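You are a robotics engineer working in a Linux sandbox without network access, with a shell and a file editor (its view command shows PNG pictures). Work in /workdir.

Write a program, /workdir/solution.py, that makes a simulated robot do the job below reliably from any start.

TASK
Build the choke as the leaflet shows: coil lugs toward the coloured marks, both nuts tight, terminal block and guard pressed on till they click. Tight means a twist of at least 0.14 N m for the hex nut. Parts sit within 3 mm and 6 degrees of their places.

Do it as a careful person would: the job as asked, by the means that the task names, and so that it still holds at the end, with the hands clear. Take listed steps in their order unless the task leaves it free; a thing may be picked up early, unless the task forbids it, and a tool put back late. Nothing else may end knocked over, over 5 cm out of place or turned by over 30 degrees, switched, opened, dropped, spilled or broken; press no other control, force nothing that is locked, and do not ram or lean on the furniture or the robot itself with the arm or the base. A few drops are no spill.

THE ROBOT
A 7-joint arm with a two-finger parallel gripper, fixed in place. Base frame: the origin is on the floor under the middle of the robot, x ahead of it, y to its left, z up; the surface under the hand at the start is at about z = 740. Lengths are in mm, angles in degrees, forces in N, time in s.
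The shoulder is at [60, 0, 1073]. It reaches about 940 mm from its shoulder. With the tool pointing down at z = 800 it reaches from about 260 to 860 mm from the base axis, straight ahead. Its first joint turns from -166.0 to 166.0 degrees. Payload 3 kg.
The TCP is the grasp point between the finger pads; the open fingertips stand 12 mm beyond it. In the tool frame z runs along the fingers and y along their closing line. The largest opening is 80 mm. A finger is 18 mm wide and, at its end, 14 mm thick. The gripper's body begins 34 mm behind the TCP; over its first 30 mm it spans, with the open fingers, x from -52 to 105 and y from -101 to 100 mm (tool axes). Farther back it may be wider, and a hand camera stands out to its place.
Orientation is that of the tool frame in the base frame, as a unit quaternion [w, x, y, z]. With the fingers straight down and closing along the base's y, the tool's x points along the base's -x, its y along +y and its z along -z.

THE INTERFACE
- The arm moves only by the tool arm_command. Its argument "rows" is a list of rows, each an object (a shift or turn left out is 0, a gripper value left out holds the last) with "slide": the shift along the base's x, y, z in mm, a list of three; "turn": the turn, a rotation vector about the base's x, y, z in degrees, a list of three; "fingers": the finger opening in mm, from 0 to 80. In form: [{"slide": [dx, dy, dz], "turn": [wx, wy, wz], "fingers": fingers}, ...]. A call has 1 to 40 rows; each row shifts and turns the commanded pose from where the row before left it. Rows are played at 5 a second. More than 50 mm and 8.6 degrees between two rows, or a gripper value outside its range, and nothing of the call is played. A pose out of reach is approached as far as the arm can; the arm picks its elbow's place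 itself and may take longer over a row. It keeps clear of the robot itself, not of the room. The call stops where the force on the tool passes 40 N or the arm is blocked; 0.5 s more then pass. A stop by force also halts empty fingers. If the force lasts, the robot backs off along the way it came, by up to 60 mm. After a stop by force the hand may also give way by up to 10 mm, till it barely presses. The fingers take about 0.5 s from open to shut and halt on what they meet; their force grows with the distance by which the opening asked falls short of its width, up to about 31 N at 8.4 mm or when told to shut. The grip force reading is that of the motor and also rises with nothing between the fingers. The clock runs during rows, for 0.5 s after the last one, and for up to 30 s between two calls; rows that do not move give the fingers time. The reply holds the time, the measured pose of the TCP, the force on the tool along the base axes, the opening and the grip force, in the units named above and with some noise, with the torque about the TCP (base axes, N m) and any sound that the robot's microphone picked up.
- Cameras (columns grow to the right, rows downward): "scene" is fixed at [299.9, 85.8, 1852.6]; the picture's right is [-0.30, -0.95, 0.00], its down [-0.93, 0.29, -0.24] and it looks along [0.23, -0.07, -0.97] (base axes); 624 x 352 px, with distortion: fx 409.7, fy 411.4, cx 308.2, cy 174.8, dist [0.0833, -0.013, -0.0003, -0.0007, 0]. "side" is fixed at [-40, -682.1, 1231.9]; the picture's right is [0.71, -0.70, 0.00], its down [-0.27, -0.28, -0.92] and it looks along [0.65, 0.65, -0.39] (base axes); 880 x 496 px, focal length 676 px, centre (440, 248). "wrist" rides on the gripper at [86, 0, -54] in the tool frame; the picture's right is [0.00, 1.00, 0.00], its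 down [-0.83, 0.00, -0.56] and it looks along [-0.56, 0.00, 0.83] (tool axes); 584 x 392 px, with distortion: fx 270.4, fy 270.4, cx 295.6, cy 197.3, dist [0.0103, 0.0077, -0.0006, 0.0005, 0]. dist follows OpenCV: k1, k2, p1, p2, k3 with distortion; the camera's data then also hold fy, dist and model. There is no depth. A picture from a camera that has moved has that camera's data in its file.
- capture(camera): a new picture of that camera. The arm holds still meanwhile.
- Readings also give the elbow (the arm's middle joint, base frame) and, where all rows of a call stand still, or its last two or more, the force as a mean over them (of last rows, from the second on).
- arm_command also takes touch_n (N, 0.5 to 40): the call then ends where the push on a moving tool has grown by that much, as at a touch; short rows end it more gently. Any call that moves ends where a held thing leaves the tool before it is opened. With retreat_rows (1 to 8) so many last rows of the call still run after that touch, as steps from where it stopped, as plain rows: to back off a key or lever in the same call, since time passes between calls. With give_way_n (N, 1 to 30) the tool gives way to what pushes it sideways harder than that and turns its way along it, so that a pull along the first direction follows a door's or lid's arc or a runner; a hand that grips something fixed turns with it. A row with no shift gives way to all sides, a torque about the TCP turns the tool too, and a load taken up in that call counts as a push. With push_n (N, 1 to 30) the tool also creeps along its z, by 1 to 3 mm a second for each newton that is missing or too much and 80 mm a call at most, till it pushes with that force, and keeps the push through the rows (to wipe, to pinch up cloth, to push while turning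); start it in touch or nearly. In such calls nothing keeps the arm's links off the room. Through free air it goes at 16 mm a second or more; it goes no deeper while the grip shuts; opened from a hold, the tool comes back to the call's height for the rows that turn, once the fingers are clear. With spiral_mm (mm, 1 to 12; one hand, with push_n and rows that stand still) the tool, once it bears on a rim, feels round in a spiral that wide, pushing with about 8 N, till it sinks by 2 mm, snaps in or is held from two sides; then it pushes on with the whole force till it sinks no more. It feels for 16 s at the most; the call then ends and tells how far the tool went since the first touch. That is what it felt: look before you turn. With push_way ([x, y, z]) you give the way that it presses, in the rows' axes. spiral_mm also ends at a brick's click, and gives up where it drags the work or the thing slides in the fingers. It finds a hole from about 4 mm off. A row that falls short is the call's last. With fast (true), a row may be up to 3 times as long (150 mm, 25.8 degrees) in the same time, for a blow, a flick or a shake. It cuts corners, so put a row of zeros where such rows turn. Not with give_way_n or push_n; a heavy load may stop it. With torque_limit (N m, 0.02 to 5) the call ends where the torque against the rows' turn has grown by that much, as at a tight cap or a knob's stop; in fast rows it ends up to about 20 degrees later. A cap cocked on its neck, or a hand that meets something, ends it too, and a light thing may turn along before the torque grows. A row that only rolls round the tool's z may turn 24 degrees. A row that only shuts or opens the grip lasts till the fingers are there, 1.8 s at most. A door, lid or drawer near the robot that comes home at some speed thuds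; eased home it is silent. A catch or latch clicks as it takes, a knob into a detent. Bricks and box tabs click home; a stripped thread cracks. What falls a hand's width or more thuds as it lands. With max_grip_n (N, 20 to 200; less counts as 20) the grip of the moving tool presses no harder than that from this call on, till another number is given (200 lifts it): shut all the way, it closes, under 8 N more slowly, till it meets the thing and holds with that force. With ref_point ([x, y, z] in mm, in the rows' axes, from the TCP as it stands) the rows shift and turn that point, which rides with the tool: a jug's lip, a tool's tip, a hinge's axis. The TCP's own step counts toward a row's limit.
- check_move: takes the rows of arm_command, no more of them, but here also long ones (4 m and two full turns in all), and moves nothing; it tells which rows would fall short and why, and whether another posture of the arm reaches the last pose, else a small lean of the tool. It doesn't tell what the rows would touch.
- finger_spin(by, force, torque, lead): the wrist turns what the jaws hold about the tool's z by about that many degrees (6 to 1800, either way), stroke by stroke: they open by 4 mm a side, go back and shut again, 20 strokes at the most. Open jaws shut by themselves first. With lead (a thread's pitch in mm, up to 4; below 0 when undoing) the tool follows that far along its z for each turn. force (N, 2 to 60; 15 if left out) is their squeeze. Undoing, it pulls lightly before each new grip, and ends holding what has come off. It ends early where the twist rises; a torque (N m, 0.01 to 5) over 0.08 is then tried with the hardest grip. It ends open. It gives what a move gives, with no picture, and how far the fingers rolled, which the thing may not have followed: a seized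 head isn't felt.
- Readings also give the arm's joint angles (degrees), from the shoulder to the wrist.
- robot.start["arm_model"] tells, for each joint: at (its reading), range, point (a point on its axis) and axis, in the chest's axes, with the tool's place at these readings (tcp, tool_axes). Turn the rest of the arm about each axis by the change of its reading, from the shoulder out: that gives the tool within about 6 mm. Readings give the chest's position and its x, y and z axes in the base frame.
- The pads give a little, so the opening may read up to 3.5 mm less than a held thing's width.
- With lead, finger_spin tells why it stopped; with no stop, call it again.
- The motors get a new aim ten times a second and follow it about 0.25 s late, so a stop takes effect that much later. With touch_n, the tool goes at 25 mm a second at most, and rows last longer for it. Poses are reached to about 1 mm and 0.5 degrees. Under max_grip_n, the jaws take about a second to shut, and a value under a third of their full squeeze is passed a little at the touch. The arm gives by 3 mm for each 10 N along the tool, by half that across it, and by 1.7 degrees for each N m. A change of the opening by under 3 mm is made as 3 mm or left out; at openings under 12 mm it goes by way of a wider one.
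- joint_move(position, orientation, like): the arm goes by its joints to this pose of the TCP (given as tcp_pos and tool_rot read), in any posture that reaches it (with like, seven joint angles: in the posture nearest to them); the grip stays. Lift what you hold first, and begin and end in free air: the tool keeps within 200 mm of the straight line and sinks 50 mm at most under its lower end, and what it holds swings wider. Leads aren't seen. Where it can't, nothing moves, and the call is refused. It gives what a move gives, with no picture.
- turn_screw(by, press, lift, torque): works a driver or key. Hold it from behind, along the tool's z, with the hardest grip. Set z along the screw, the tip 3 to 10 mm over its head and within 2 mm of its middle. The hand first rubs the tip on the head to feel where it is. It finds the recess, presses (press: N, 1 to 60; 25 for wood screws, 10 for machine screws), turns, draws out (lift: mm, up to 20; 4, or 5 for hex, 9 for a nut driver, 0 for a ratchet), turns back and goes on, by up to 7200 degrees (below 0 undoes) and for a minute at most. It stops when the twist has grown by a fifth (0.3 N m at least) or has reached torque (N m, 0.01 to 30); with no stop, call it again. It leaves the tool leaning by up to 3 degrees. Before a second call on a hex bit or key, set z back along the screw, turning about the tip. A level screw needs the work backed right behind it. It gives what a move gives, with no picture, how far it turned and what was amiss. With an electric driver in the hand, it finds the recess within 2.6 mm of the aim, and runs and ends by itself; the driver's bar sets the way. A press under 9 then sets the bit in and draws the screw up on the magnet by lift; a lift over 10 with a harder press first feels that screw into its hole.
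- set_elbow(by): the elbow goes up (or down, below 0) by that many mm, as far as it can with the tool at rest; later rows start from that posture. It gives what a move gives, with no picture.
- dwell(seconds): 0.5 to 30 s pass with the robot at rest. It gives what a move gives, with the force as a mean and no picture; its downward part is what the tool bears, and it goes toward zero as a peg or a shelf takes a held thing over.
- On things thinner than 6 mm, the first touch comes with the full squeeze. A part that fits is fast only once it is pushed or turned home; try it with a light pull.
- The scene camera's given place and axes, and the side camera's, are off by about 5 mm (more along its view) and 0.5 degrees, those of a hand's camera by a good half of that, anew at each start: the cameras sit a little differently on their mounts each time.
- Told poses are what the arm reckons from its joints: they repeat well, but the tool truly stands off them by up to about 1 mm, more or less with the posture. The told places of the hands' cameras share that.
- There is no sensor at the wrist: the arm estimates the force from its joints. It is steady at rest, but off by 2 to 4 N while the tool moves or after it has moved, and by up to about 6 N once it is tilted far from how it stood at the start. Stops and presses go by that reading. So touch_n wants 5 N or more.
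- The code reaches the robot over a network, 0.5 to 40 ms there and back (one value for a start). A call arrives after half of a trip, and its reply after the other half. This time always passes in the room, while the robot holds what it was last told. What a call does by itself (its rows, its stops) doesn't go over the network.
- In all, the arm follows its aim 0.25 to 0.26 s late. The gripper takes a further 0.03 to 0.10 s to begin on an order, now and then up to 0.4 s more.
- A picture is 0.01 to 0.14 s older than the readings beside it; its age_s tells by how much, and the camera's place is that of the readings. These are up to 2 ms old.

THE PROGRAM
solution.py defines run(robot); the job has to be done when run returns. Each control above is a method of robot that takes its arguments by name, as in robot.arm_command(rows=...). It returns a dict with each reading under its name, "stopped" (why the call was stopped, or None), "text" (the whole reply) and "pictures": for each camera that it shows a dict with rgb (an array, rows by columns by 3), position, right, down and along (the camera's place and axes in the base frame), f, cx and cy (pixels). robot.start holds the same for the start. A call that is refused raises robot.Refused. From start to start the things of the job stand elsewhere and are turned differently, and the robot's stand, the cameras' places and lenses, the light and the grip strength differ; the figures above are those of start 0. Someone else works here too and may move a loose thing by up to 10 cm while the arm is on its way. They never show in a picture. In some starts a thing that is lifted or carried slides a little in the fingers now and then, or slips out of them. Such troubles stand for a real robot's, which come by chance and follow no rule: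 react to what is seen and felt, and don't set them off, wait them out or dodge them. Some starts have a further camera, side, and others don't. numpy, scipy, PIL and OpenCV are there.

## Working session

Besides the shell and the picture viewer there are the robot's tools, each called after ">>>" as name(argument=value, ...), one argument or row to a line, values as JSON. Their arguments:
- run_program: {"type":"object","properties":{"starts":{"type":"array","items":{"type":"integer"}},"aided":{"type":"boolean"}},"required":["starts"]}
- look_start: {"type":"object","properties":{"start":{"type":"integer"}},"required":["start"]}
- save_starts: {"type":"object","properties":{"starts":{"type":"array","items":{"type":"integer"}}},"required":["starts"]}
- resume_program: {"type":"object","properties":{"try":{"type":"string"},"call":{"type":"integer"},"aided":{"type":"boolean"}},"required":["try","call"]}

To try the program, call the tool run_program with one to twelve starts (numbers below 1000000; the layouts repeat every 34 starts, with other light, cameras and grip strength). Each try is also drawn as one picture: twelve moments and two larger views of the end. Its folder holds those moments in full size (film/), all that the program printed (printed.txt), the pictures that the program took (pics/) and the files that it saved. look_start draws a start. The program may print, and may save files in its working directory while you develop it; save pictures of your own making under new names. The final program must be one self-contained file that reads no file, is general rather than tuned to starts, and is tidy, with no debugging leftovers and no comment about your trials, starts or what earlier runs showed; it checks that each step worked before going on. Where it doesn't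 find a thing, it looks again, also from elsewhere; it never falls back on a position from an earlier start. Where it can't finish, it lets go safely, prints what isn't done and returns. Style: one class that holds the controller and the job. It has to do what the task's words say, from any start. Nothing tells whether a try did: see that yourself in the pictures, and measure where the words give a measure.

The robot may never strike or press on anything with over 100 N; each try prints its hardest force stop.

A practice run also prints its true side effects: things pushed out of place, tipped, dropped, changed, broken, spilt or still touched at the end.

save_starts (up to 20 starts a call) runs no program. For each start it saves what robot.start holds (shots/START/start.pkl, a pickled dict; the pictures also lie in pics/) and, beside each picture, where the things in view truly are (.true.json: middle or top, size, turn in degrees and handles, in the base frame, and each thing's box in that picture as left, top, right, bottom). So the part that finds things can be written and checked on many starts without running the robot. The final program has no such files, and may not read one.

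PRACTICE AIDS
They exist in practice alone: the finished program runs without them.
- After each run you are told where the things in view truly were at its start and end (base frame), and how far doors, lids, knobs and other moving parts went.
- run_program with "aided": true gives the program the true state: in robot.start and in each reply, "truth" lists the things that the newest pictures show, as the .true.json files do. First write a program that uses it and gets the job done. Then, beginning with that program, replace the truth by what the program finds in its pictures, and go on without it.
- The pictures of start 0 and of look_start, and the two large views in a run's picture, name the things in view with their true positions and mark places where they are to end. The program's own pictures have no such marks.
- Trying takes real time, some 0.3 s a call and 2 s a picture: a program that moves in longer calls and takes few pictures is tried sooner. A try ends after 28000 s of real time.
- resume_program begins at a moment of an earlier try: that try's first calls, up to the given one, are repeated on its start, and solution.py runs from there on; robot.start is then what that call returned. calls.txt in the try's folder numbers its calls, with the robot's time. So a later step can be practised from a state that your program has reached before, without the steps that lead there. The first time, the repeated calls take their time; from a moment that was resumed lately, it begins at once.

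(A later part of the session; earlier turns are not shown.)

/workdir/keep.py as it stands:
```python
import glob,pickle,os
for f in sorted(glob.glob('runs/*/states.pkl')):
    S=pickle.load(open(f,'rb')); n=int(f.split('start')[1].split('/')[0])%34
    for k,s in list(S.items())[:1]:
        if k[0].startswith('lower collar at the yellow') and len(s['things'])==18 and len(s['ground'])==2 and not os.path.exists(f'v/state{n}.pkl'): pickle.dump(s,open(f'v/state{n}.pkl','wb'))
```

>>> run_program(
  starts=[13,14,32,8,22,28,30,6,5,1,27,26],
)

```text
start 13: the program ran to its end; ended at 869 s after 608 calls; force stops 0; side effects: none; picture: runs/020_start13/film.png
truly, at the start (base frame, mm): choke core middle [450.0, 481.0, 808.0], turned -30.0 degrees; insulating collar middle [242.0, 642.0, 752.0], turned -75.0 degrees; insulating collar middle [-35.0, 698.0, 744.0], turned 15.0 degrees; choke coil middle [368.0, 828.0, 763.0], turned -51.0 degrees; insulating collar middle [95.0, 549.0, 751.0], turned -125.0 degrees; insulating collar middle [74.0, 783.0, 744.0], turned -46.0 degrees; choke coil middle [231.0, 765.0, 771.0], turned 154.0 degrees; insulating collar middle [432.0, 318.0, 744.0], turned -68.0 degrees; insulating collar middle [390.0, 738.0, 744.0], turned -149.0 degrees; choke coil middle [294.0, 393.0, 763.0], turned 119.0 degrees; iron yoke middle [646.0, 407.0, 759.0], turned -143.0 degrees; clamp bar middle [845.0, 389.0, 747.0], turned -71.0 degrees; hex nut middle [605.0, 163.0, 754.0], turned -64.0 degrees; hex nut middle [627.0, 120.0, 754.0], turned -54.0 degrees; terminal block middle [678.0, 71.0, 759.0], turned 19.0 degrees; terminal guard middle [772.0, 168.0, 754.0], turned -33.0 degrees
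truly, at the end (base frame, mm): choke core middle [450.0, 481.0, 808.0], turned -30.0 degrees; insulating collar middle [504.0, 451.0, 772.0], turned -30.0 degrees; insulating collar middle [499.0, 453.0, 831.0], turned 151.0 degrees; choke coil middle [395.0, 509.0, 799.0], turned -30.0 degrees; insulating collar middle [397.0, 513.0, 826.0], turned 150.0 degrees; insulating collar middle [451.0, 481.0, 826.0], turned 150.0 degrees; choke coil middle [448.0, 477.0, 799.0], turned -31.0 degrees; insulating collar middle [397.0, 512.0, 772.0], turned 150.0 degrees; insulating collar middle [451.0, 482.0, 772.0], turned 149.0 degrees; choke coil middle [502.0, 446.0, 799.0], turned -30.0 degrees; iron yoke middle [646.0, 407.0, 759.0], turned -143.0 degrees; clamp bar middle [845.0, 389.0, 747.0], turned -71.0 degrees; hex nut middle [605.0, 163.0, 754.0], turned -64.0 degrees; hex nut middle [627.0, 120.0, 754.0], turned -54.0 degrees; terminal block middle [678.0, 71.0, 759.0], turned 19.0 degrees; terminal guard middle [772.0, 168.0, 754.0], turned -33.0 degrees
upper collar at the red mark: the collar slipped out of the fingers
upper collar at the red mark: the arm was stopped on its way
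upper collar at the red mark: the arm was stopped on its way
upper collar at the red mark: the arm was stopped on its way
upper collar at the red mark: no collar is to be found
upper collar at the red mark: the arm was stopped on its way
upper collar at the red mark: no collar is to be found
upper collar at the red mark: no collar is to be found
Not done: upper collar at the red mark, iron yoke, clamp bar, nut at the yellow end, nut at the red end, terminal block, terminal guard

start 14: the program ran to its end; ended at 862 s after 594 calls; force stops 0; side effects: none; picture: runs/020_start14/film.png
truly, at the start (base frame, mm): choke core middle [421.0, -118.0, 808.0], turned 168.0 degrees; insulating collar middle [361.0, 243.0, 752.0], turned -141.0 degrees; insulating collar middle [489.0, 183.0, 752.0], turned -70.0 degrees; choke coil middle [635.0, 140.0, 767.0], turned 80.0 degrees; insulating collar middle [291.0, 80.0, 749.0], turned 117.0 degrees; insulating collar middle [604.0, -31.0, 744.0], turned -83.0 degrees; choke coil middle [626.0, 226.0, 769.0], turned -122.0 degrees; insulating collar middle [453.0, 269.0, 752.0], turned 36.0 degrees; insulating collar middle [528.0, 425.0, 744.0], turned 128.0 degrees; choke coil middle [527.0, 59.0, 769.0], turned -111.0 degrees; iron yoke middle [639.0, -222.0, 757.0], turned -101.0 degrees; clamp bar middle [685.0, -377.0, 753.0], turned 164.0 degrees; hex nut middle [483.0, -378.0, 754.0], turned -148.0 degrees; hex nut middle [401.0, -461.0, 754.0], turned 35.0 degrees; terminal block middle [390.0, -557.0, 752.0], turned 168.0 degrees; terminal guard middle [570.0, -252.0, 755.0], turned 79.0 degrees
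truly, at the end (base frame, mm): choke core middle [421.0, -119.0, 808.0], turned 168.0 degrees; insulating collar middle [361.0, -106.0, 772.0], turned 167.0 degrees; insulating collar middle [421.0, -120.0, 772.0], turned 167.0 degrees; choke coil middle [483.0, -128.0, 799.0], turned 168.0 degrees; insulating collar middle [361.0, -106.0, 826.0], turned 168.0 degrees; insulating collar middle [481.0, -132.0, 772.0], turned -12.0 degrees; choke coil middle [422.0, -115.0, 799.0], turned 168.0 degrees; insulating collar middle [482.0, -133.0, 826.0], turned 168.0 degrees; insulating collar middle [421.0, -120.0, 826.0], turned 168.0 degrees; choke coil middle [361.0, -102.0, 799.0], turned 168.0 degrees; iron yoke middle [421.0, -119.0, 842.0], turned -13.0 degrees; clamp bar middle [421.0, -120.0, 860.0], turned 167.0 degrees; hex nut middle [524.0, -142.0, 867.0], turned -42.0 degrees; hex nut middle [318.0, -97.0, 866.0], turned -48.0 degrees; terminal block middle [421.0, -120.0, 873.0], turned 167.0 degrees; terminal guard middle [421.0, -120.0, 882.0], turned 167.0 degrees
The choke is built.

start 32: the program ran to its end; ended at 924 s after 615 calls; force stops 1, the hardest at 40 N; side effects: none; picture: runs/020_start32/film.png
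truly, at the start (base frame, mm): choke core middle [490.0, 70.0, 808.0], turned -90.0 degrees; insulating collar middle [380.0, 579.0, 744.0], turned -169.0 degrees; insulating collar middle [304.0, 455.0, 751.0], turned -92.0 degrees; choke coil middle [388.0, 366.0, 771.0], turned 75.0 degrees; insulating collar middle [349.0, 183.0, 744.0], turned -102.0 degrees; insulating collar middle [631.0, 348.0, 748.0], turned -5.0 degrees; choke coil middle [300.0, 286.0, 769.0], turned 22.0 degrees; insulating collar middle [471.0, 244.0, 752.0], turned 148.0 degrees; insulating collar middle [585.0, 511.0, 750.0], turned 54.0 degrees; choke coil middle [595.0, 66.0, 763.0], turned 72.0 degrees; iron yoke middle [660.0, -228.0, 757.0], turned 3.0 degrees; clamp bar middle [617.0, -293.0, 755.0], turned 9.0 degrees; hex nut middle [410.0, -5.0, 746.0], turned 2.0 degrees; hex nut middle [478.0, -372.0, 754.0], turned -69.0 degrees; terminal block middle [380.0, 71.0, 752.0], turned -74.0 degrees; terminal guard middle [411.0, -398.0, 753.0], turned -41.0 degrees
truly, at the end (base frame, mm): choke core middle [490.0, 70.0, 808.0], turned -90.0 degrees; insulating collar middle [490.0, 9.0, 826.0], turned -90.0 degrees; insulating collar middle [490.0, 133.0, 826.0], turned 90.0 degrees; choke coil middle [485.0, 132.0, 799.0], turned -90.0 degrees; insulating collar middle [490.0, 70.0, 772.0], turned 90.0 degrees; insulating collar middle [490.0, 9.0, 772.0], turned 90.0 degrees; choke coil middle [486.0, 71.0, 799.0], turned -90.0 degrees; insulating collar middle [490.0, 132.0, 772.0], turned -90.0 degrees; insulating collar middle [490.0, 71.0, 826.0], turned -90.0 degrees; choke coil middle [485.0, 8.0, 799.0], turned -90.0 degrees; iron yoke middle [490.0, 71.0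, 842.0], turned -90.0 degrees; clamp bar middle [490.0, 70.0, 860.0], turned -90.0 degrees; hex nut middle [490.0, 175.0, 867.0], turned 105.0 degrees; hex nut middle [489.0, -35.0, 867.0], turned 126.0 degrees; terminal block middle [490.0, 70.0, 873.0], turned 90.0 degrees; terminal guard middle [490.0, 70.0, 882.0], turned 89.0 degrees
The choke is built.

start 8: the program ran to its end; ended at 945 s after 634 calls; force stops 0; side effects: none; picture: runs/020_start8/film.png
truly, at the start (base frame, mm): choke core middle [403.0, 382.0, 808.0], turned -45.0 degrees; insulating collar middle [67.0, 581.0, 751.0], turned 156.0 degrees; insulating collar middle [277.0, 818.0, 752.0], turned 0.0 degrees; choke coil middle [188.0, 609.0, 771.0], turned 49.0 degrees; insulating collar middle [84.0, 759.0, 744.0], turned 58.0 degrees; insulating collar middle [320.0, 323.0, 744.0], turned -158.0 degrees; choke coil middle [513.0, 468.0, 763.0], turned 89.0 degrees; insulating collar middle [262.0, 662.0, 752.0], turned -106.0 degrees; insulating collar middle [165.0, 472.0, 752.0], turned -140.0 degrees; choke coil middle [365.0, 601.0, 771.0], turned 134.0 degrees; iron yoke middle [677.0, 28.0, 752.0], turned -139.0 degrees; clamp bar middle [821.0, 220.0, 755.0], turned -41.0 degrees; hex nut middle [693.0, 290.0, 754.0], turned 148.0 degrees; hex nut middle [785.0, 0.0, 746.0], turned -6.0 degrees; terminal block middle [663.0, 141.0, 760.0], turned -178.0 degrees; terminal guard middle [560.0, 274.0, 755.0], turned -144.0 degrees
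truly, at the end (base frame, mm): choke core middle [403.0, 382.0, 808.0], turned -45.0 degrees; insulating collar middle [360.0, 425.0, 826.0], turned -45.0 degrees; insulating collar middle [403.0, 382.0, 826.0], turned -45.0 degrees; choke coil middle [356.0, 422.0, 799.0], turned -45.0 degrees; insulating collar middle [447.0, 338.0, 826.0], turned 135.0 degrees; insulating collar middle [359.0, 425.0, 772.0], turned 135.0 degrees; choke coil middle [400.0, 379.0, 799.0], turned -44.0 degrees; insulating collar middle [447.0, 338.0, 772.0], turned -45.0 degrees; insulating collar middle [403.0, 381.0, 772.0], turned 136.0 degrees; choke coil middle [444.0, 335.0, 799.0], turned -45.0 degrees; iron yoke middle [404.0, 382.0, 842.0], turned 135.0 degrees; clamp bar middle [404.0, 381.0, 860.0], turned 135.0 degrees; hex nut middle [329.0, 456.0, 867.0], turned -87.0 degrees; hex nut middle [477.0, 308.0, 866.0], turned -8.0 degrees; terminal block middle [404.0, 381.0, 873.0], turned 135.0 degrees; terminal guard middle [404.0, 381.0, 882.0], turned 135.0 degrees
nut at the red end: the nut was not held so that it could go on
The choke is built.

start 22: the program ran to its end; ended at 1057 s after 667 calls; force stops 1, the hardest at 62 N; side effects: choke yoke on the floor; picture: runs/020_start22/film.png
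truly, at the start (base frame, mm): choke core middle [421.0, 285.0, 808.0], turned 32.0 degrees; insulating collar middle [69.0, 517.0, 752.0], turned -148.0 degrees; insulating collar middle [295.0, 436.0, 752.0], turned -160.0 degrees; choke coil middle [323.0, 813.0, 763.0], turned -148.0 degrees; insulating collar middle [112.0, 627.0, 752.0], turned -68.0 degrees; insulating collar middle [472.0, 750.0, 744.0], turned -23.0 degrees; choke coil middle [172.0, 712.0, 768.0], turned -148.0 degrees; insulating collar middle [423.0, 457.0, 744.0], turned -148.0 degrees; insulating collar middle [593.0, 451.0, 744.0], turned 151.0 degrees; choke coil middle [427.0, 607.0, 768.0], turned 26.0 degrees; iron yoke middle [603.0, 271.0, 752.0], turned -148.0 degrees; clamp bar middle [851.0, 164.0, 755.0], turned -70.0 degrees; hex nut middle [728.0, 312.0, 754.0], turned -163.0 degrees; hex nut middle [480.0, 167.0, 747.0], turned 23.0 degrees; terminal block middle [653.0, 190.0, 760.0], turned -57.0 degrees; terminal guard middle [734.0, 103.0, 755.0], turned 62.0 degrees
truly, at the end (base frame, mm): choke core middle [421.0, 285.0, 808.0], turned 32.0 degrees; insulating collar middle [369.0, 252.0, 826.0], turned 32.0 degrees; insulating collar middle [421.0, 284.0, 772.0], turned -149.0 degrees; choke coil middle [371.0, 249.0, 799.0], turned 32.0 degrees; insulating collar middle [422.0, 285.0, 826.0], turned -149.0 degrees; insulating collar middle [474.0, 316.0, 826.0], turned -148.0 degrees; choke coil middle [424.0, 280.0, 799.0], turned 31.0 degrees; insulating collar middle [369.0, 252.0, 772.0], turned -149.0 degrees; insulating collar middle [474.0, 317.0, 772.0], turned -148.0 degrees; choke coil middle [477.0, 313.0, 799.0], turned 32.0 degrees; iron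 yoke middle [-115.0, 497.0, 11.0], turned 168.0 degrees; clamp bar middle [851.0, 164.0, 755.0], turned -70.0 degrees; hex nut middle [728.0, 312.0, 754.0], turned -163.0 degrees; hex nut middle [480.0, 167.0, 747.0], turned 23.0 degrees; terminal block middle [653.0, 190.0, 760.0], turned -57.0 degrees; terminal guard middle [225.0, 469.0, 755.0], turned 80.0 degrees
iron yoke: the fingers met something beside the yoke
iron yoke: the fingers met something beside the yoke
iron yoke: the yoke lies so that the hand cannot take it
iron yoke: the yoke, or something near it, has been moved
iron yoke: no yoke is to be found
iron yoke: no yoke is to be found
iron yoke: no yoke is to be found
iron yoke: the arm was stopped on its way
Not done: iron yoke, clamp bar, nut at the yellow end, nut at the red end, terminal block, terminal guard

start 28: the program ran to its end; ended at 1077 s after 787 calls; force stops 0; side effects: none; picture: runs/020_start28/film.png
truly, at the start (base frame, mm): choke core middle [548.0, 163.0, 808.0], turned -90.0 degrees; insulating collar middle [399.0, 596.0, 750.0], turned -168.0 degrees; insulating collar middle [507.0, 497.0, 752.0], turned -176.0 degrees; choke coil middle [710.0, 442.0, 763.0], turned 158.0 degrees; insulating collar middle [606.0, 414.0, 752.0], turned -86.0 degrees; insulating collar middle [615.0, 638.0, 744.0], turned 101.0 degrees; choke coil middle [438.0, 284.0, 767.0], turned -71.0 degrees; insulating collar middle [405.0, 365.0, 752.0], turned -91.0 degrees; insulating collar middle [711.0, 175.0, 744.0], turned -1.0 degrees; choke coil middle [615.0, 337.0, 771.0], turned -75.0 degrees; iron yoke middle [407.0, 120.0, 751.0], turned 85.0 degrees; clamp bar middle [681.0, 18.0, 752.0], turned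 -74.0 degrees; hex nut middle [690.0, -180.0, 746.0], turned -6.0 degrees; hex nut middle [586.0, -297.0, 746.0], turned 161.0 degrees; terminal block middle [528.0, -142.0, 760.0], turned 136.0 degrees; terminal guard middle [442.0, -55.0, 755.0], turned -90.0 degrees
truly, at the end (base frame, mm): choke core middle [548.0, 163.0, 808.0], turned -90.0 degrees; insulating collar middle [603.0, 155.0, 748.0], turned -94.0 degrees; insulating collar middle [548.0, 226.0, 826.0], turned -90.0 degrees; choke coil middle [544.0, 225.0, 799.0], turned -90.0 degrees; insulating collar middle [548.0, 163.0, 772.0], turned -87.0 degrees; insulating collar middle [548.0, 101.0, 772.0], turned 90.0 degrees; choke coil middle [544.0, 163.0, 799.0], turned -90.0 degrees; insulating collar middle [496.0, 208.0, 749.0], turned -59.0 degrees; insulating collar middle [548.0, 225.0, 772.0], turned -90.0 degrees; choke coil middle [544.0, 101.0, 799.0], turned -90.0 degrees; iron yoke middle [407.0, 120.0, 751.0], turned 85.0 degrees; clamp bar middle [681.0, 18.0, 752.0], turned -74.0 degrees; hex nut middle [586.0, -297.0, 746.0], turned 161.0 degrees; terminal block middle [528.0, -142.0, 760.0], turned 136.0 degrees; terminal guard middle [442.0, -55.0, 755.0], turned -90.0 degrees; kitting board middle [506.0, 450.0, 744.0], turned -91.0 degrees
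lower collar at the green mark: the collar slipped out of the fingers
lower collar at the red mark: the collar slipped out of the fingers
upper collar at the green mark: no collar is to be found
upper collar at the green mark: no collar is to be found
upper collar at the green mark: no collar is to be found
upper collar at the green mark: no collar is to be found
upper collar at the green mark: no collar is to be found
upper collar at the green mark: no collar is to be found
upper collar at the green mark: no collar is to be found
upper collar at the green mark: no collar is to be found
Not done: upper collar at the green mark, upper collar at the red mark, iron yoke, clamp bar, nut at the yellow end, nut at the red end, terminal block, terminal guard

start 30: the program ran to its end; ended at 694 s after 481 calls; force stops 0; side effects: choke nut0 on the floor; picture: runs/020_start30/film.png
truly, at the start (base frame, mm): choke core middle [448.0, 324.0, 808.0], turned -44.0 degrees; insulating collar middle [37.0, 568.0, 751.0], turned -149.0 degrees; insulating collar middle [354.0, 559.0, 752.0], turned 28.0 degrees; choke coil middle [166.0, 765.0, 768.0], turned 156.0 degrees; insulating collar middle [155.0, 604.0, 752.0], turned 105.0 degrees; insulating collar middle [279.0, 604.0, 752.0], turned -122.0 degrees; choke coil middle [471.0, 477.0, 763.0], turned 55.0 degrees; insulating collar middle [220.0, 562.0, 752.0], turned 65.0 degrees; insulating collar middle [279.0, 245.0, 744.0], turned -123.0 degrees; choke coil middle [399.0, 200.0, 763.0], turned -121.0 degrees; iron yoke middle [701.0, -120.0, 751.0], turned 6.0 degrees; clamp bar middle [791.0, 168.0, 755.0], turned -34.0 degrees; hex nut middle [445.0, 58.0, 746.0], turned 44.0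 degrees; hex nut middle [526.0, 362.0, 746.0], turned 141.0 degrees; terminal block middle [613.0, 127.0, 760.0], turned -54.0 degrees; terminal guard middle [639.0, 181.0, 755.0], turned -57.0 degrees
truly, at the end (base frame, mm): choke core middle [448.0, 324.0, 808.0], turned -43.0 degrees; insulating collar middle [493.0, 281.0, 826.0], turned 137.0 degrees; insulating collar middle [448.0, 324.0, 772.0], turned -44.0 degrees; choke coil middle [400.0, 364.0, 799.0], turned -43.0 degrees; insulating collar middle [403.0, 366.0, 826.0], turned -43.0 degrees; insulating collar middle [493.0, 282.0, 772.0], turned -44.0 degrees; choke coil middle [444.0, 320.0, 799.0], turned -44.0 degrees; insulating collar middle [448.0, 324.0, 826.0], turned -43.0 degrees; insulating collar middle [403.0, 366.0, 772.0], turned 136.0 degrees; choke coil middle [489.0, 278.0, 799.0], turned -43.0 degrees; iron yoke middle [447.0, 323.0, 842.0], turned -43.0 degrees; clamp bar middle [447.0, 324.0, 860.0], turned 137.0 degrees; hex nut middle [304.0, 226.0, 7.0], turned 3.0 degrees; hex nut middle [371.0, 396.0, 867.0], turned -146.0 degrees; terminal block middle [613.0, 127.0, 760.0], turned -54.0 degrees; terminal guard middle [639.0, 181.0, 755.0], turned -57.0 degrees
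nut at the red end: the nut is not seen on its stud
nut at the red end: the nut is not seen on its stud
nut at the red end: the nut is not seen on its stud
nut at the red end: the nut is not seen on its stud
nut at the red end: the nut is not seen on its stud
nut at the red end: the nut is not seen on its stud
nut at the red end: the nut is not seen on its stud
nut at the red end: the nut is not seen on its stud
Not done: nut at the red end, terminal block, terminal guard

start 6: the program ran to its end; ended at 374 s after 228 calls; force stops 0; side effects: none; picture: runs/020_start6/film.png
truly, at the start (base frame, mm): choke core middle [457.0, -360.0, 808.0], turned -48.0 degrees; insulating collar middle [672.0, -183.0, 752.0], turned -16.0 degrees; insulating collar middle [596.0, -45.0, 751.0], turned 12.0 degrees; choke coil middle [744.0, -388.0, 763.0], turned -41.0 degrees; insulating collar middle [852.0, -34.0, 744.0], turned -55.0 degrees; insulating collar middle [876.0, -111.0, 744.0], turned -43.0 degrees; choke coil middle [906.0, -200.0, 767.0], turned -41.0 degrees; insulating collar middle [482.0, -138.0, 748.0], turned -50.0 degrees; insulating collar middle [809.0, -293.0, 749.0], turned 17.0 degrees; choke coil middle [749.0, -227.0, 771.0], turned -45.0 degrees; iron yoke middle [350.0, -654.0, 759.0], turned -121.0 degrees; clamp bar middle [188.0, -643.0, 754.0], turned 67.0 degrees; hex nut middle [411.0, -463.0, 754.0], turned 37.0 degrees; hex nut middle [60.0, -545.0, 746.0], turned 81.0 degrees; terminal block middle [622.0, -458.0, 752.0], turned -99.0 degrees; terminal guard middle [563.0, -302.0, 747.0], turned -74.0 degrees
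truly, at the end (base frame, mm): choke core middle [457.0, -360.0, 808.0], turned -48.0 degrees; insulating collar middle [457.0, -360.0, 772.0], turned 132.0 degrees; insulating collar middle [498.0, -406.0, 771.0], turned 132.0 degrees; choke coil middle [412.0, -317.0, 799.0], turned -48.0 degrees; insulating collar middle [852.0, -34.0, 744.0], turned -55.0 degrees; insulating collar middle [876.0, -111.0, 744.0], turned -43.0 degrees; choke coil middle [971.0, -275.0, 763.0], turned -42.0 degrees; insulating collar middle [416.0, -314.0, 772.0], turned -48.0 degrees; insulating collar middle [593.0, -120.0, 752.0], turned 80.0 degrees; choke coil middle [749.0, -227.0, 771.0], turned -45.0 degrees; iron yoke middle [350.0, -654.0, 759.0], turned -121.0 degrees; clamp bar middle [188.0, -643.0, 754.0], turned 67.0 degrees; hex nut middle [411.0, -463.0, 754.0], turned 37.0 degrees; hex nut middle [60.0, -545.0, 746.0], turned 81.0 degrees; terminal block middle [622.0, -458.0, 752.0], turned -99.0 degrees; terminal guard middle [563.0, -302.0, 747.0], turned -74.0 degrees
green coil: the fingers missed the coil
green coil: the coil lies so that the hand cannot take it
green coil: the coil lies so that the hand cannot take it
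green coil: the coil lies so that the hand cannot take it
green coil: the coil lies so that the hand cannot take it
green coil: the coil lies so that the hand cannot take it
green coil: the coil lies so that the hand cannot take it
green coil: the coil lies so that the hand cannot take it
Not done: green coil, red coil, upper collar at the yellow mark, upper collar at the green mark, upper collar at the red mark, iron yoke, clamp bar, nut at the yellow end, nut at the red end, terminal block, terminal guard

start 5: the program ran to its end; ended at 882 s after 594 calls; force stops 0; side effects: none; picture: runs/020_start5/film.png
truly, at the start (base frame, mm): choke core middle [403.0, 431.0, 808.0], turned -45.0 degrees; insulating collar middle [248.0, 370.0, 744.0], turned -61.0 degrees; insulating collar middle [83.0, 682.0, 752.0], turned 128.0 degrees; choke coil middle [140.0, 621.0, 771.0], turned 81.0 degrees; insulating collar middle [-12.0, 654.0, 749.0], turned 55.0 degrees; insulating collar middle [348.0, 679.0, 749.0], turned -28.0 degrees; choke coil middle [390.0, 289.0, 763.0], turned -85.0 degrees; insulating collar middle [291.0, 277.0, 744.0], turned -134.0 degrees; insulating collar middle [322.0, 768.0, 744.0], turned 146.0 degrees; choke coil middle [435.0, 595.0, 763.0], turned 68.0 degrees; iron yoke middle [668.0, 288.0, 759.0], turned -90.0 degrees; clamp bar middle [673.0, 100.0, 755.0], turned -52.0 degrees; hex nut middle [566.0, 158.0, 754.0], turned -35.0 degrees; hex nut middle [603.0, 441.0, 746.0], turned -152.0 degrees; terminal block middle [502.0, 482.0, 752.0], turned -31.0 degrees; terminal guard middle [740.0, 169.0, 755.0], turned -162.0 degrees
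truly, at the end (base frame, mm): choke core middle [403.0, 431.0, 808.0], turned -45.0 degrees; insulating collar middle [359.0, 474.0, 772.0], turned 135.0 degrees; insulating collar middle [359.0, 475.0, 826.0], turned -45.0 degrees; choke coil middle [356.0, 472.0, 799.0], turned -45.0 degrees; insulating collar middle [404.0, 431.0, 826.0], turned -45.0 degrees; insulating collar middle [447.0, 387.0, 772.0], turned -45.0 degrees; choke coil middle [400.0, 428.0, 799.0], turned -45.0 degrees; insulating collar middle [403.0, 431.0, 772.0], turned 135.0 degrees; insulating collar middle [447.0, 387.0, 826.0], turned -45.0 degrees; choke coil middle [444.0, 384.0, 799.0], turned -45.0 degrees; iron yoke middle [404.0, 431.0, 842.0], turned 135.0 degrees; clamp bar middle [404.0, 431.0, 860.0], turned 135.0 degrees; hex nut middle [477.0, 357.0, 866.0], turned -141.0 degrees; hex nut middle [329.0, 505.0, 867.0], turned -135.0 degrees; terminal block middle [404.0, 431.0, 873.0], turned 135.0 degrees; terminal guard middle [404.0, 431.0, 882.0], turned 135.0 degrees
The choke is built.

start 1: the program ran to its end; ended at 572 s after 367 calls; force stops 0; side effects: none; picture: runs/020_start1/film.png
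truly, at the start (base frame, mm): choke core middle [320.0, -433.0, 808.0], turned -137.0 degrees; insulating collar middle [534.0, -30.0, 751.0], turned -4.0 degrees; insulating collar middle [480.0, -121.0, 752.0], turned -38.0 degrees; choke coil middle [698.0, -321.0, 763.0], turned -61.0 degrees; insulating collar middle [738.0, -162.0, 744.0], turned 147.0 degrees; insulating collar middle [264.0, -251.0, 744.0], turned -39.0 degrees; choke coil middle [421.0, -45.0, 763.0], turned 128.0 degrees; insulating collar middle [368.0, -114.0, 749.0], turned 118.0 degrees; insulating collar middle [208.0, -306.0, 744.0], turned 18.0 degrees; choke coil middle [592.0, -402.0, 763.0], turned -41.0 degrees; iron yoke middle [371.0, -623.0, 751.0], turned 55.0 degrees; clamp bar middle [-47.0, -744.0, 755.0], turned 138.0 degrees; hex nut middle [34.0, -467.0, 754.0], turned -48.0 degrees; hex nut middle [12.0, -668.0, 754.0], turned -74.0 degrees; terminal block middle [144.0, -406.0, 752.0], turned -71.0 degrees; terminal guard middle [111.0, -631.0, 755.0], turned 133.0 degrees
truly, at the end (base frame, mm): choke core middle [320.0, -433.0, 808.0], turned -137.0 degrees; insulating collar middle [320.0, -432.0, 826.0], turned -137.0 degrees; insulating collar middle [366.0, -391.0, 826.0], turned 43.0 degrees; choke coil middle [363.0, -387.0, 799.0], turned -137.0 degrees; insulating collar middle [275.0, -475.0, 826.0], turned 42.0 degrees; insulating collar middle [321.0, -433.0, 772.0], turned 42.0 degrees; choke coil middle [317.0, -430.0, 799.0], turned -138.0 degrees; insulating collar middle [275.0, -475.0, 772.0], turned 44.0 degrees; insulating collar middle [366.0, -391.0, 772.0], turned -138.0 degrees; choke coil middle [272.0, -472.0, 799.0], turned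 -137.0 degrees; iron yoke middle [320.0, -432.0, 842.0], turned -137.0 degrees; clamp bar middle [501.0, -241.0, 755.0], turned -60.0 degrees; hex nut middle [34.0, -467.0, 754.0], turned -48.0 degrees; hex nut middle [12.0, -668.0, 754.0], turned -74.0 degrees; terminal block middle [144.0, -406.0, 752.0], turned -71.0 degrees; terminal guard middle [111.0, -631.0, 755.0], turned 133.0 degrees
clamp bar: the bar lies so that the hand cannot take it
clamp bar: the bar lies so that the hand cannot take it
clamp bar: the bar lies so that the hand cannot take it
clamp bar: the bar lies so that the hand cannot take it
clamp bar: the bar lies so that the hand cannot take it
clamp bar: the bar lies so that the hand cannot take it
clamp bar: the bar lies so that the hand cannot take it
clamp bar: the bar lies so that the hand cannot take it
Not done: clamp bar, nut at the yellow end, nut at the red end, terminal block, terminal guard

start 27: the program ran to its end; ended at 901 s after 654 calls; force stops 0; side effects: choke coil0 on the floor; picture: runs/020_start27/film.png
truly, at the start (base frame, mm): choke core middle [428.0, 341.0, 808.0], turned -129.0 degrees; insulating collar middle [17.0, 510.0, 752.0], turned 52.0 degrees; insulating collar middle [-12.0, 707.0, 750.0], turned 76.0 degrees; choke coil middle [101.0, 805.0, 768.0], turned -80.0 degrees; insulating collar middle [230.0, 385.0, 744.0], turned 163.0 degrees; insulating collar middle [62.0, 660.0, 752.0], turned -121.0 degrees; choke coil middle [273.0, 508.0, 763.0], turned 137.0 degrees; insulating collar middle [159.0, 331.0, 744.0], turned -64.0 degrees; insulating collar middle [182.0, 698.0, 752.0], turned -37.0 degrees; choke coil middle [350.0, 561.0, 763.0], turned 106.0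 degrees; iron yoke middle [570.0, 219.0, 759.0], turned -46.0 degrees; clamp bar middle [687.0, 50.0, 753.0], turned 29.0 degrees; hex nut middle [768.0, 401.0, 746.0], turned -26.0 degrees; hex nut middle [499.0, 77.0, 754.0], turned 115.0 degrees; terminal block middle [356.0, 446.0, 752.0], turned -115.0 degrees; terminal guard middle [478.0, 182.0, 755.0], turned -117.0 degrees
truly, at the end (base frame, mm): 
yellow coil: the coil slipped out of the fingers
yellow coil: no coil is to be found
yellow coil: no coil is to be found
yellow coil: no coil is to be found
yellow coil: no coil is to be found
yellow coil: no coil is to be found
yellow coil: no coil is to be found
yellow coil: no coil is to be found
Not done: yellow coil, green coil, red coil, upper collar at the yellow mark, upper collar at the green mark, upper collar at the red mark, iron yoke, clamp bar, nut at the yellow end, nut at the red end, terminal block, terminal guard

start 26: the program ran to its end; ended at 1018 s after 665 calls; force stops 0; side effects: none; picture: runs/020_start26/film.png
truly, at the start (base frame, mm): choke core middle [594.0, 27.0, 808.0], turned -82.0 degrees; insulating collar middle [453.0, 102.0, 744.0], turned -133.0 degrees; insulating collar middle [539.0, 467.0, 752.0], turned 59.0 degrees; choke coil middle [769.0, 460.0, 768.0], turned -124.0 degrees; insulating collar middle [439.0, 331.0, 752.0], turned -63.0 degrees; insulating collar middle [828.0, 331.0, 744.0], turned -158.0 degrees; choke coil middle [429.0, 475.0, 768.0], turned 13.0 degrees; insulating collar middle [558.0, 279.0, 752.0], turned -146.0 degrees; insulating collar middle [652.0, 491.0, 750.0], turned -73.0 degrees; choke coil middle [687.0, 258.0, 771.0], turned -152.0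 degrees; iron yoke middle [529.0, -247.0, 759.0], turned -92.0 degrees; clamp bar middle [687.0, -285.0, 755.0], turned -69.0 degrees; hex nut middle [604.0, -419.0, 754.0], turned 46.0 degrees; hex nut middle [857.0, -302.0, 746.0], turned -17.0 degrees; terminal block middle [592.0, -254.0, 760.0], turned 77.0 degrees; terminal guard middle [453.0, -17.0, 747.0], turned -62.0 degrees
truly, at the end (base frame, mm): choke core middle [593.0, 27.0, 808.0], turned -82.0 degrees; insulating collar middle [585.0, 88.0, 772.0], turned 98.0 degrees; insulating collar middle [585.0, 88.0, 826.0], turned -82.0 degrees; choke coil middle [581.0, 88.0, 799.0], turned -82.0 degrees; insulating collar middle [602.0, -34.0, 772.0], turned -83.0 degrees; insulating collar middle [602.0, -35.0, 826.0], turned -82.0 degrees; choke coil middle [588.0, 26.0, 799.0], turned -83.0 degrees; insulating collar middle [593.0, 26.0, 772.0], turned 97.0 degrees; insulating collar middle [594.0, 27.0, 826.0], turned 99.0 degrees; choke coil middle [598.0, -35.0, 799.0], turned -82.0 degrees; iron yoke middle [593.0, 26.0, 842.0], turned 98.0 degrees; clamp bar middle [594.0, 27.0, 860.0], turned 98.0 degrees; hex nut middle [608.0, -77.0, 866.0], turned 8.0 degrees; hex nut middle [579.0, 131.0, 867.0], turned -111.0 degrees; terminal block middle [594.0, 27.0, 873.0], turned -82.0 degrees; terminal guard middle [594.0, 27.0, 882.0], turned 98.0 degrees
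nut at the red end: the nut was not held so that it could go on
terminal guard: the guard, or something near it, has been moved
The choke is built.
```

```bash
cd /workdir; python keep.py; cat > n.sh <<'E'
#!/bin/bash
# n.sh RUN_START regex [after] [max]
d=$(ls -d /workdir/runs/*_start$1|tail -1); grep -E -A${3:-0} ${B:+-B$B} "${2:-.}" $d/notes.txt | grep -v '^--' | head -${4:-60} | sed -E 's/ cpu[0-9]+//; s/ +/ /g' | cut -c1-${W:-170}
E
for s in 13 28 27; do echo == $s; B=5 ./n.sh $s "slipped" 6 28; done; ls runs/020_start27 runs/020_start27/film | head -30
```

```text
== 13
377 c243 v67 grip 51.10 40.10
385 c246 v68 in hand [-0.3 0.37 -5.81 0.01 0.8 -0.13] 0.59
387 c248 v69 in hand [-0.02 0. 0.02 0.04 0.04 0.18] 0.58
387 c248 v69 guide [-0.53 0.02 -0.76 -0. 0. 0. ] 0.65
390 c250 v69 stop stopped in row 5: the held thing left the tool; the commanded pose is now the measured one [504.6 448.4 857.4] (1.10 -0.60 -0.20) (33.30 31.30 12.40 108
390 c250 v69 SETBACK the collar slipped out of the fingers
393 c253 v69 STEP upper collar at the red mark
451 c290 v87 stop None [-146.5 373.5 1002.6] (0.80 0.50 -1.50) (143.30 -2.90 -24.20 129.60 -1.10 75.50 1.40)
451 c290 v87 SETBACK the arm was stopped on its way
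452 c291 v87 STEP upper collar at the red mark
467 c303 v92 elbow 41.53 (163.70 -74.90 -93.70 36.10 -75.30 110.90 15.70)
468 c305 v93 stop None [ 796.2 86.3 1014.7] (2.80 0.60 -1.20) (163.20 -74.90 -93.20 38.20 -74.90 110.30 16.50)
== 28
88 c56 v22 inspect collar None [ 0.9 -0.46 -3.25 -2.06 -0.73 -0.72] 0.85 ((1.00 0.43) (1.00 0.43))
88 c56 v22 direct (52 10 66 2.89)
92 c58 v23 before grasp [-0.06 0. 0.01 0.05 0.1 -0.02] 0.84
96 c62 v23 grip 50.70 34.30
102 c64 v23 stop stopped in row 20: the held thing left the tool; the commanded pose is now the measured one [470. 247.3 910.5] (0.10 1.40 0.50) (21.60 4.30 9.00 139.70 2
102 c64 v23 SETBACK the collar slipped out of the fingers
104 c65 v23 STEP lower collar at the green mark
117 c73 v27 inspect collar None [ 0.24 0.64 -0.08 0.05 0.76 -0.22] 0.83 ((1.00 0.41) (1.00 0.41))
117 c73 v27 direct (52 0 66 3.05)
121 c75 v28 before grasp [-0.12 0.21 0.25 0.16 0.45 -0.04] 0.82
126 c79 v28 grip 50.70 34.00
131 c82 v29 in hand [ 0.16 0.32 -0.45 -0.41 -0.18 0.04] 0.61
149 c96 v33 direct (52 0 66 3.81)
153 c98 v34 before grasp [ 0.52 0.63 -0.6 0.2 -0.31 -0.11] 0.57
158 c102 v34 grip 50.70 34.40
164 c104 v34 stop stopped in row 21: the held thing left the tool; the commanded pose is now the measured one [597.1 165.4 911.8] (0.90 0.70 0.10) (2.40 15.90 14.90 123.6
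164 c104 v34 heard thud
164 c104 v34 SETBACK the collar slipped out of the fingers
165 c105 v34 STEP lower collar at the red mark
181 c113 v38 inspect collar None [ 1.22 2.44 -2.05 5.99 -0.05 3.08] 0.71 ((1.00 0.33) (0.98 0.04))
181 c113 v38 direct None
181 c113 v38 move collar (50 -25 64 [0. 0. 1.] [ 50.66 539.55 763.82 99.34 24.67 4.06])
184 c115 v39 before grasp [ 0.35 -0.33 -0.34 -0.19 -0.14 -0.05] 0.68
189 c119 v39 grip 49.00 34.30
== 27
192 c117 v36 direct (59 0 73 0.00)
197 c119 v37 before grasp [-0.16 0.99 1.3 0.7 -0.45 0.06] 0.65
202 c123 v37 grip 58.60 37.80
205 c125 v37 stop stopped in row 5: the held thing left the tool; the commanded pose is now the measured one [ 24.7 493.9 935.2] (-0.30 0.80 -0.20) (94.00 2.30 -0.20 138.
205 c125 v37 heard thud
205 c125 v37 SETBACK the coil slipped out of the fingers
206 c126 v37 heard thud
206 c126 v37 STEP yellow coil
222 c134 v41 inspect coil green [ 0.01 0.25 0.75 0.37 -0.81 -0.01] 0.90 ((1.00 0.50) (1.00 0.49) (-1.00 0.23) (-0.01 0.21))
225 c136 v42 inspect coil red [-0.09 0.45 0.73 0.93 -0.87 0.37] 0.85 ((1.00 0.47) (1.00 0.42) (-1.00 0.22) (0.01 0.15))
253 c158 v53 found coil None [582.19 533.07 755.98 -42.04 -98.48 100.77] 0.39 0.24
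263 c160 v54 inspect coil None [ 0.36 -0.32 -1.42 -3.97 4.97 90.15] 0.31 ((-0.07 0.03))
runs/020_start27:
calls.txt
film
film.png
log.pkl
notes.txt
pics
printed.txt
solution.py
states.pkl

runs/020_start27/film:
00_0s.png
01_42s.png
02_73s.png
03_109s.png
04_153s.png
05_222s.png
06_278s.png
07_392s.png
08_543s.png
09_706s.png
10_785s.png
11_901s.png
```

```bash
cd /workdir && echo == 22; ./n.sh 22 "STEP iron yoke" 60 62; echo == 30; ./n.sh 30 "STEP nut at the red" 22 24
```

```text
== 22
441 c287 v76 STEP iron yoke
448 c289 v77 inspect yoke None [ 0.62 -0.45 -0.36 1.61 -0.12 0.47] 0.87 ((-0.02 0.44) (-0.02 0.44) (1.00 0.31) (0.99 0.28))
448 c289 v77 direct None
448 c289 v77 move yoke (22 -32 31 [1. 0. 0.] [ 66.54 506.54 822.36 143.46 -34.54 -46.6 ])
455 c291 v78 before grasp [-0.32 0.65 -0.19 -0.71 0.19 -0.56] 0.66
460 c294 v78 stop stopped in row 7: the force on the tool changed by as much as was asked; the commanded pose now lies on the row's line, as far along as the tool got [60
463 c296 v78 stop stopped in row 7: the force on the tool changed by as much as was asked; the commanded pose now lies on the row's line, as far along as the tool got [60
464 c297 v78 SETBACK the fingers met something beside the yoke
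469 c300 v78 STEP iron yoke
476 c302 v79 inspect yoke None [ 0.1 -0.8 0.32 0.22 -0.21 0.49] 0.88 ((-0.01 0.45) (-0.01 0.45) (1.00 0.29) (0.99 0.28))
476 c302 v79 direct None
476 c302 v79 move yoke (22 -32 31 [1. 0. 0.] [ 66.54 506.62 822.36 143.46 -34.53 -46.6 ])
483 c304 v80 before grasp [-0.28 0.69 -0.16 -0.55 0.14 -0.54] 0.69
487 c307 v80 stop stopped in row 7: the force on the tool changed by as much as was asked; the commanded pose now lies on the row's line, as far along as the tool got [60
490 c309 v80 stop stopped in row 7: the force on the tool changed by as much as was asked; the commanded pose now lies on the row's line, as far along as the tool got [60
492 c310 v80 SETBACK the fingers met something beside the yoke
496 c313 v80 STEP iron yoke
503 c315 v81 inspect yoke None [ 0.06 -0.94 -0.01 0.51 -0.13 0.64] 0.89 ((-0.01 0.46) (-0.01 0.46) (1.00 0.31) (0.99 0.27))
503 c315 v81 direct None
503 c315 v81 move yoke (22 -32 31 [1. 0. 0.] [ 66.55 506.44 822.37 143.45 -34.54 -46.59])
511 c317 v82 before grasp [-0.25 0.6 -0.12 -0.36 0.11 -0.62] 0.72
516 c321 v82 grip 22.00 39.90
527 c325 v82 stop stopped in row 6: the force on the tool changed by as much as was asked; the commanded pose now lies on the row's line, as far along as the tool got [26
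535 c329 v83 inspect yoke None [-0.77 0.15 -0.15 0.87 0.21 -0.26] 0.79 ((0.00 0.38) (-0.00 0.28) (-0.00 0.26) (1.00 0.20))
535 c329 v83 direct None
535 c329 v83 move yoke (24 -62 38 [0. 0. 1.] [ 70.76 496.3 763.58 29.24 -13.68 24.43])
540 c331 v84 before grasp [ 0.82 0.99 0.61 -0.17 -0.11 0.17] 0.73
545 c335 v84 grip 23.90 39.40
560 c343 v85 inspect yoke None [ 2.73 -2.41 1.26 75.26 -0.14 0.19] 0.75 ((0.25 0.36) (1.00 0.29) (0.96 0.27))
560 c343 v85 direct None
560 c343 v85 move yoke (22 -32 36 [1. 0. 0.] [ 71.56 486.48 822.38 138.44 -38.48 -43.4 ])
567 c345 v86 before grasp [-0.26 -0.21 -0.06 -0.31 0.01 -0.24] 0.64
572 c349 v86 grip 23.90 39.60
582 c353 v86 stop stopped in row 6: the force on the tool changed by as much as was asked; the commanded pose now lies on the row's line, as far along as the tool got [21
590 c357 v87 inspect yoke None [ 0.99 2.3 0.8 3.62 0.15 -0.08] 0.67 ((0.00 0.29) (0.00 0.27) (0.00 0.20) (0.97 0.18))
590 c357 v87 direct None
590 c357 v87 move yoke (24 -62 38 [0. 0. 1.] [ 70.76 496.3 763.58 29.24 -13.68 24.43])
594 c359 v88 before grasp [-0.98 -0.15 -0.11 0.02 -0.03 0.07] 0.56
599 c363 v88 grip 22.00 40.10
614 c371 v89 inspect yoke None [ 6.68 -7.31 -9.98 74.3 -1.78 2.47] 0.74 ((0.27 0.35) (0.98 0.20))
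614 c371 v89 direct None
614 c371 v89 move yoke (22 -18 31 [1. 0. 0.] [ 72.38 478.84 822.61 137.62 -48.53 -53.19])
622 c373 v90 before grasp [-0.43 5.6 -0.31 -2.75 0. -3.51] 0.44
622 c373 v90 move yoke None
622 c373 v90 push yoke None
622 c373 v90 SETBACK the yoke lies so that the hand cannot take it
626 c376 v90 STEP iron yoke
634 c378 v91 inspect yoke None [ 5.49 -4.2 -0.68 4.28 -0. 2.12] 0.72 ((0.24 0.34) (0.25 0.27) (0.35 0.19) (1.00 0.16))
634 c378 v91 direct None
634 c378 v91 move yoke (22 39 31 [ 1. -0. -0.] [ 69.1 479.1 823.08 40.9 33.39 -38.55])
638 c380 v92 before grasp [-2.33 3.4 0.22 -3.17 0.01 -1.83] 0.59
642 c384 v92 grip 21.80 39.60
651 c388 v92 stop stopped in row 4: the force on the tool changed by as much as was asked; the commanded pose now lies on the row's line, as far along as the tool got [23
657 c392 v93 inspect yoke None [-70.79 -54.27 35.8 -27.01 -22.92 -78.48] 0.58 ((0.00 0.24) (0.00 0.19) (1.00 0.18) (1.00 0.17))
657 c392 v93 direct None
657 c392 v93 move yoke (22 -39 36 [1. 0. 0.] [ 71.7 485.19 824.17 138.3 -33.92 -38.08])
666 c394 v93 elbow 60.64 (58.90 45.50 16.50 89.80 -13.80 76.80 -176.30)
666 c395 v94 gone yoke [238.72 529.47 749.96]
666 c395 v94 SETBACK the yoke, or something near it, has been moved
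670 c398 v94 STEP iron yoke
768 c470 v130 found yoke None [585.8 27.27 753.62 57.69 106.74 82.88] 0.55 0.36
768 c470 v130 SETBACK no yoke is to be found
== 30
564 c384 v95 STEP nut at the red end
567 c386 v96 inspect nut None [ 1.42 2.01 -0.91 -4.59 5.08 4.85] 0.70 ((0.01 0.30) (0.01 0.30))
567 c386 v96 direct None
567 c386 v96 move nut (15 -32 29 [ 0. 0. -1.] [ 72.51 499.52 763.72 37.49 -20.09 26.18])
573 c388 v97 before grasp [-1.13 -2.01 0.95 0.51 -0.79 -0.69] 0.67
577 c392 v97 grip 13.90 45.10
594 c400 v98 inspect nut None [ -1.08 4.69 2.84 2.94 -172.16 -20.93] 0.54 ((0.96 0.20) (-0.98 0.07))
594 c400 v98 direct (13 10 27 3.01)
603 c402 v98 elbow 38.56 (48.90 23.20 22.50 131.50 -20.20 33.90 -170.60)
603 c403 v99 before grasp [ -0.84 -0.85 -0.03 -17.26 10.22 2.92] 0.39
603 c403 v99 direct (13 18 27 3.37)
606 c405 v100 before grasp [-0.02 0.18 0.12 -4.56 1.87 0.62] 0.37
610 c409 v100 grip 12.20 44.70
622 c413 v101 in hand [-2.55 -4.41 -1.7 1.75 0.01 0. ] 0.35
624 c415 v102 in hand [-2.09 -3.57 -7.16 0.93 -0.2 0.03] 0.38
624 c415 v102 guide [-0.19 -0.47 -0.1 -0. 0. 0. ] 0.69
626 c418 v103 in hand [-0.28 -0.38 -0.7 2.68 -0.11 0.04] 0.47
628 c419 v103 settle [-0.19 -0.6 0.64 -0.32 -0.08 -0.29]
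629 c420 v103 settle [-0.69 0.3 0.64 0.15 0.23 0.13]
630 c421 v103 settle [-0.09 -0.6 -0.36 -0.34 -0.08 -0.4 ]
632 c422 v103 settle [ 0.01 0.4 -0.26 0.15 0.23 0.13]
633 c423 v103 insert nut at the red end [-0.21 0. 6.06 -0.16 -0.11 -0.13] lift 8.30 (-0.40 -2.00 1.30)
634 c424 v103 heard thud
642 c431 v104 STEP nut at the red end
```

View /workdir/runs/020_start27/film/05_222s.png

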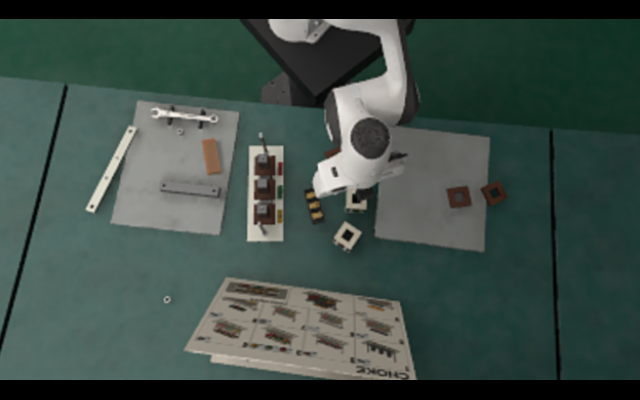

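```bash
cd /workdir && echo == 6; ./n.sh 6 "STEP green coil" 12 22; echo == 1; ./n.sh 1 "STEP clamp bar" 14 20; echo == 8; B=9 ./n.sh 8 "not held" 0 12; echo == 26; B=9 ./n.sh 26 "not held" 0 12; echo == 22; W=330 ./n.sh 22 "^(460|463) .*stop" | cut -c150-; cat runs/020_*/notes.txt | awk '/direct|move /{k=$0} / grip /{print k, $6}' | grep -oE "\(([0-9]+) .* ([0-9.]+)$" | awk '{print $1,$NF}' | sort | uniq -c | awk '{printf "%s:%s x%s  ",$2,$3,$1}' | cut -c1-2500
```

```text
== 6
242 c157 v53 STEP green coil
246 c159 v54 inspect coil green [-1.44 -0.63 0.91 0.35 1.13 -0.02] 0.85 ((0.98 0.50) (-0.99 0.22) (1.00 0.17) (0.14 0.12))
246 c159 v54 direct None
246 c159 v54 move coil (59 -46 73 [0. 0. 1.] [-13.12 547.8 790.02 53.12 36.79 -27.61])
250 c161 v55 before grasp [ 1.44 0.67 -0.75 0.01 -0.32 -0.13] 0.75
255 c165 v55 grip 0.00 27.10
255 c165 v55 SETBACK the fingers missed the coil
260 c168 v55 STEP green coil
263 c170 v56 inspect coil None [ 7.89 2.61 -4.78 -0.32 3.06 -0.75] 0.12 ((0.97 -0.11))
270 c176 v59 found coil green [ 973.69 -271.94 763.19 -0.21 -0.06 -41.79] 0.80 1.36
274 c178 v60 inspect coil green [-1.93 -0.88 1.17 0.38 0.44 0.46] 0.85 ((1.00 0.50))
274 c178 v60 direct None
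274 c178 v60 move coil None
274 c178 v60 move coil None
274 c178 v60 push coil None
281 c180 v61 inspect collar None [-0.07 0.06 0.5 0.1 0.2 0.01] 0.81 ((0.99 0.40) (0.99 0.36))
281 c180 v61 move collar (52 -18 66 [0. 0. 1.] [-12.75 545.56 762.93 92.75 17.98 0.86])
284 c182 v62 before grasp [ 0.15 -0.11 -0.45 0.08 -0.15 0.02] 0.73
288 c185 v62 stop stopped in row 3: the force on the tool changed by as much as was asked; the commanded pose now lies on the row's line, as far along as the tool got [ 8
290 c186 v62 grip 51.10 34.00
314 c197 v63 STEP green coil
316 c199 v64 inspect coil green [-0.41 -0.18 -0.22 -0.16 0.07 -0.16] 0.85 ((1.00 0.50))
== 1
494 c312 v79 STEP clamp bar
498 c314 v80 inspect bar None [-0.5 1.09 -1.13 -0.93 -0.67 -0.32] 0.77 ((0.96 0.38) (0.96 0.38) (-0.96 0.35) (0.96 0.22))
498 c314 v80 direct None
498 c314 v80 move bar (24 -10 38 [0. 0. 1.] [-28.55 501.76 764.78 148.55 5.22 8.53])
502 c316 v81 before grasp [-0.15 -0.29 0.25 -0.19 -0.13 -0.14] 0.78
507 c320 v81 grip 23.80 40.30
520 c324 v81 stop stopped in row 6: the force on the tool changed by as much as was asked; the commanded pose now lies on the row's line, as far along as the tool got [ 5
528 c328 v82 inspect bar None [-0.2 1.59 -2.79 17.27 -1.04 -0.28] 0.58 ((0.95 0.25) (-0.95 0.18) (0.97 0.18) (-0.96 0.11))
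528 c328 v82 direct None
528 c328 v82 move bar None
528 c328 v82 move bar None
528 c328 v82 push bar None
528 c328 v82 SETBACK the bar lies so that the hand cannot take it
532 c331 v82 STEP clamp bar
534 c333 v83 inspect bar None [ 0.2 0.07 -0.22 -0.24 -0.07 0.01] 0.59 ((0.96 0.25) (0.96 0.21) (-0.35 0.20) (-0.95 0.19))
534 c333 v83 direct None
534 c333 v83 move bar None
534 c333 v83 move bar None
534 c333 v83 push bar None
534 c333 v83 SETBACK the bar lies so that the hand cannot take it
== 8
635 c408 v100 grip 12.20 41.70
641 c411 v101 nut [-0.37 -0.26 2.18 -0.49 -0.1 57.69] 0.77
646 c414 v101 grip 12.20 42.30
650 c417 v102 nut [ -0.15 -0.52 1.04 -0.24 0.05 117.98] 0.69
651 c418 v102 STEP nut at the red end
657 c420 v103 inspect nut None [ 0.41 0.97 1.31 8.43 -2.78 5.75] 0.79 ((1.00 0.36) (0.99 0.20))
657 c420 v103 direct (13 18 27 3.06)
663 c422 v104 before grasp [ 0.56 -0.26 -1.01 0.37 0.25 1.13] 0.74
667 c426 v104 grip 12.20 42.10
683 c432 v104 SETBACK the nut was not held so that it could go on
== 26
661 c417 v100 grip 12.20 34.00
665 c420 v101 nut [ -0.21 0.4 2.53 -0.95 0.48 165.89] 0.71
670 c423 v101 grip 12.60 33.90
674 c426 v102 nut [ -0.23 0.21 1.2 0.52 -0.08 -132.67] 0.60
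676 c427 v102 STEP nut at the red end
680 c429 v103 inspect nut None [-1.31 0.96 1.23 0.84 5.24 -3.48] 0.81 ((1.00 0.38) (0.97 0.25))
680 c429 v103 direct (13 18 27 2.73)
685 c431 v104 before grasp [ 0.19 -0.28 -0.5 0.16 0.47 -0.54] 0.76
690 c435 v104 grip 12.20 34.00
705 c441 v104 SETBACK the nut was not held so that it could go on
== 22
g as the tool got [608.2 273.5 762.6] (0.40 0.10 2.90) (18.10 56.40 12.30 76.70 -12.20 79.90 -178.20)
g as the tool got [608.8 274. 762.6] (-1.20 0.50 3.20) (17.90 56.60 12.70 76.50 -12.40 80.10 -178.10)
(13:12.20 x62  (13:12.30 x16  (13:12.40 x38  (13:12.50 x1  (13:12.60 x3  (15:13.90 x2  (22:21.80 x1  (22:22.00 x2  (22:23.90 x1  (24:22.00 x1  (24:23.70 x1  (24:23.80 x6  (24:23.90 x1  (24:24.00 x2  (24:24.10 x6  (32:31.60 x5  (32:31.70 x2  (33:32.20 x2  (33:32.30 x2  (33:32.40 x2  (33:32.60 x2  (48:47.50 x2  (48:48.10 x1  (50:49.00 x7  (52:50.70 x6  (52:50.80 x7  (52:50.90 x5  (52:51.00 x24  (52:51.10 x21  (52:51.20 x5  (59:0.00 x1  (59:58.30 x4  (59:58.40 x2  (59:58.50 x9  (59:58.60 x10  (59:58.70 x3  (59:58.80 x5  (59:58.90 x2  
```

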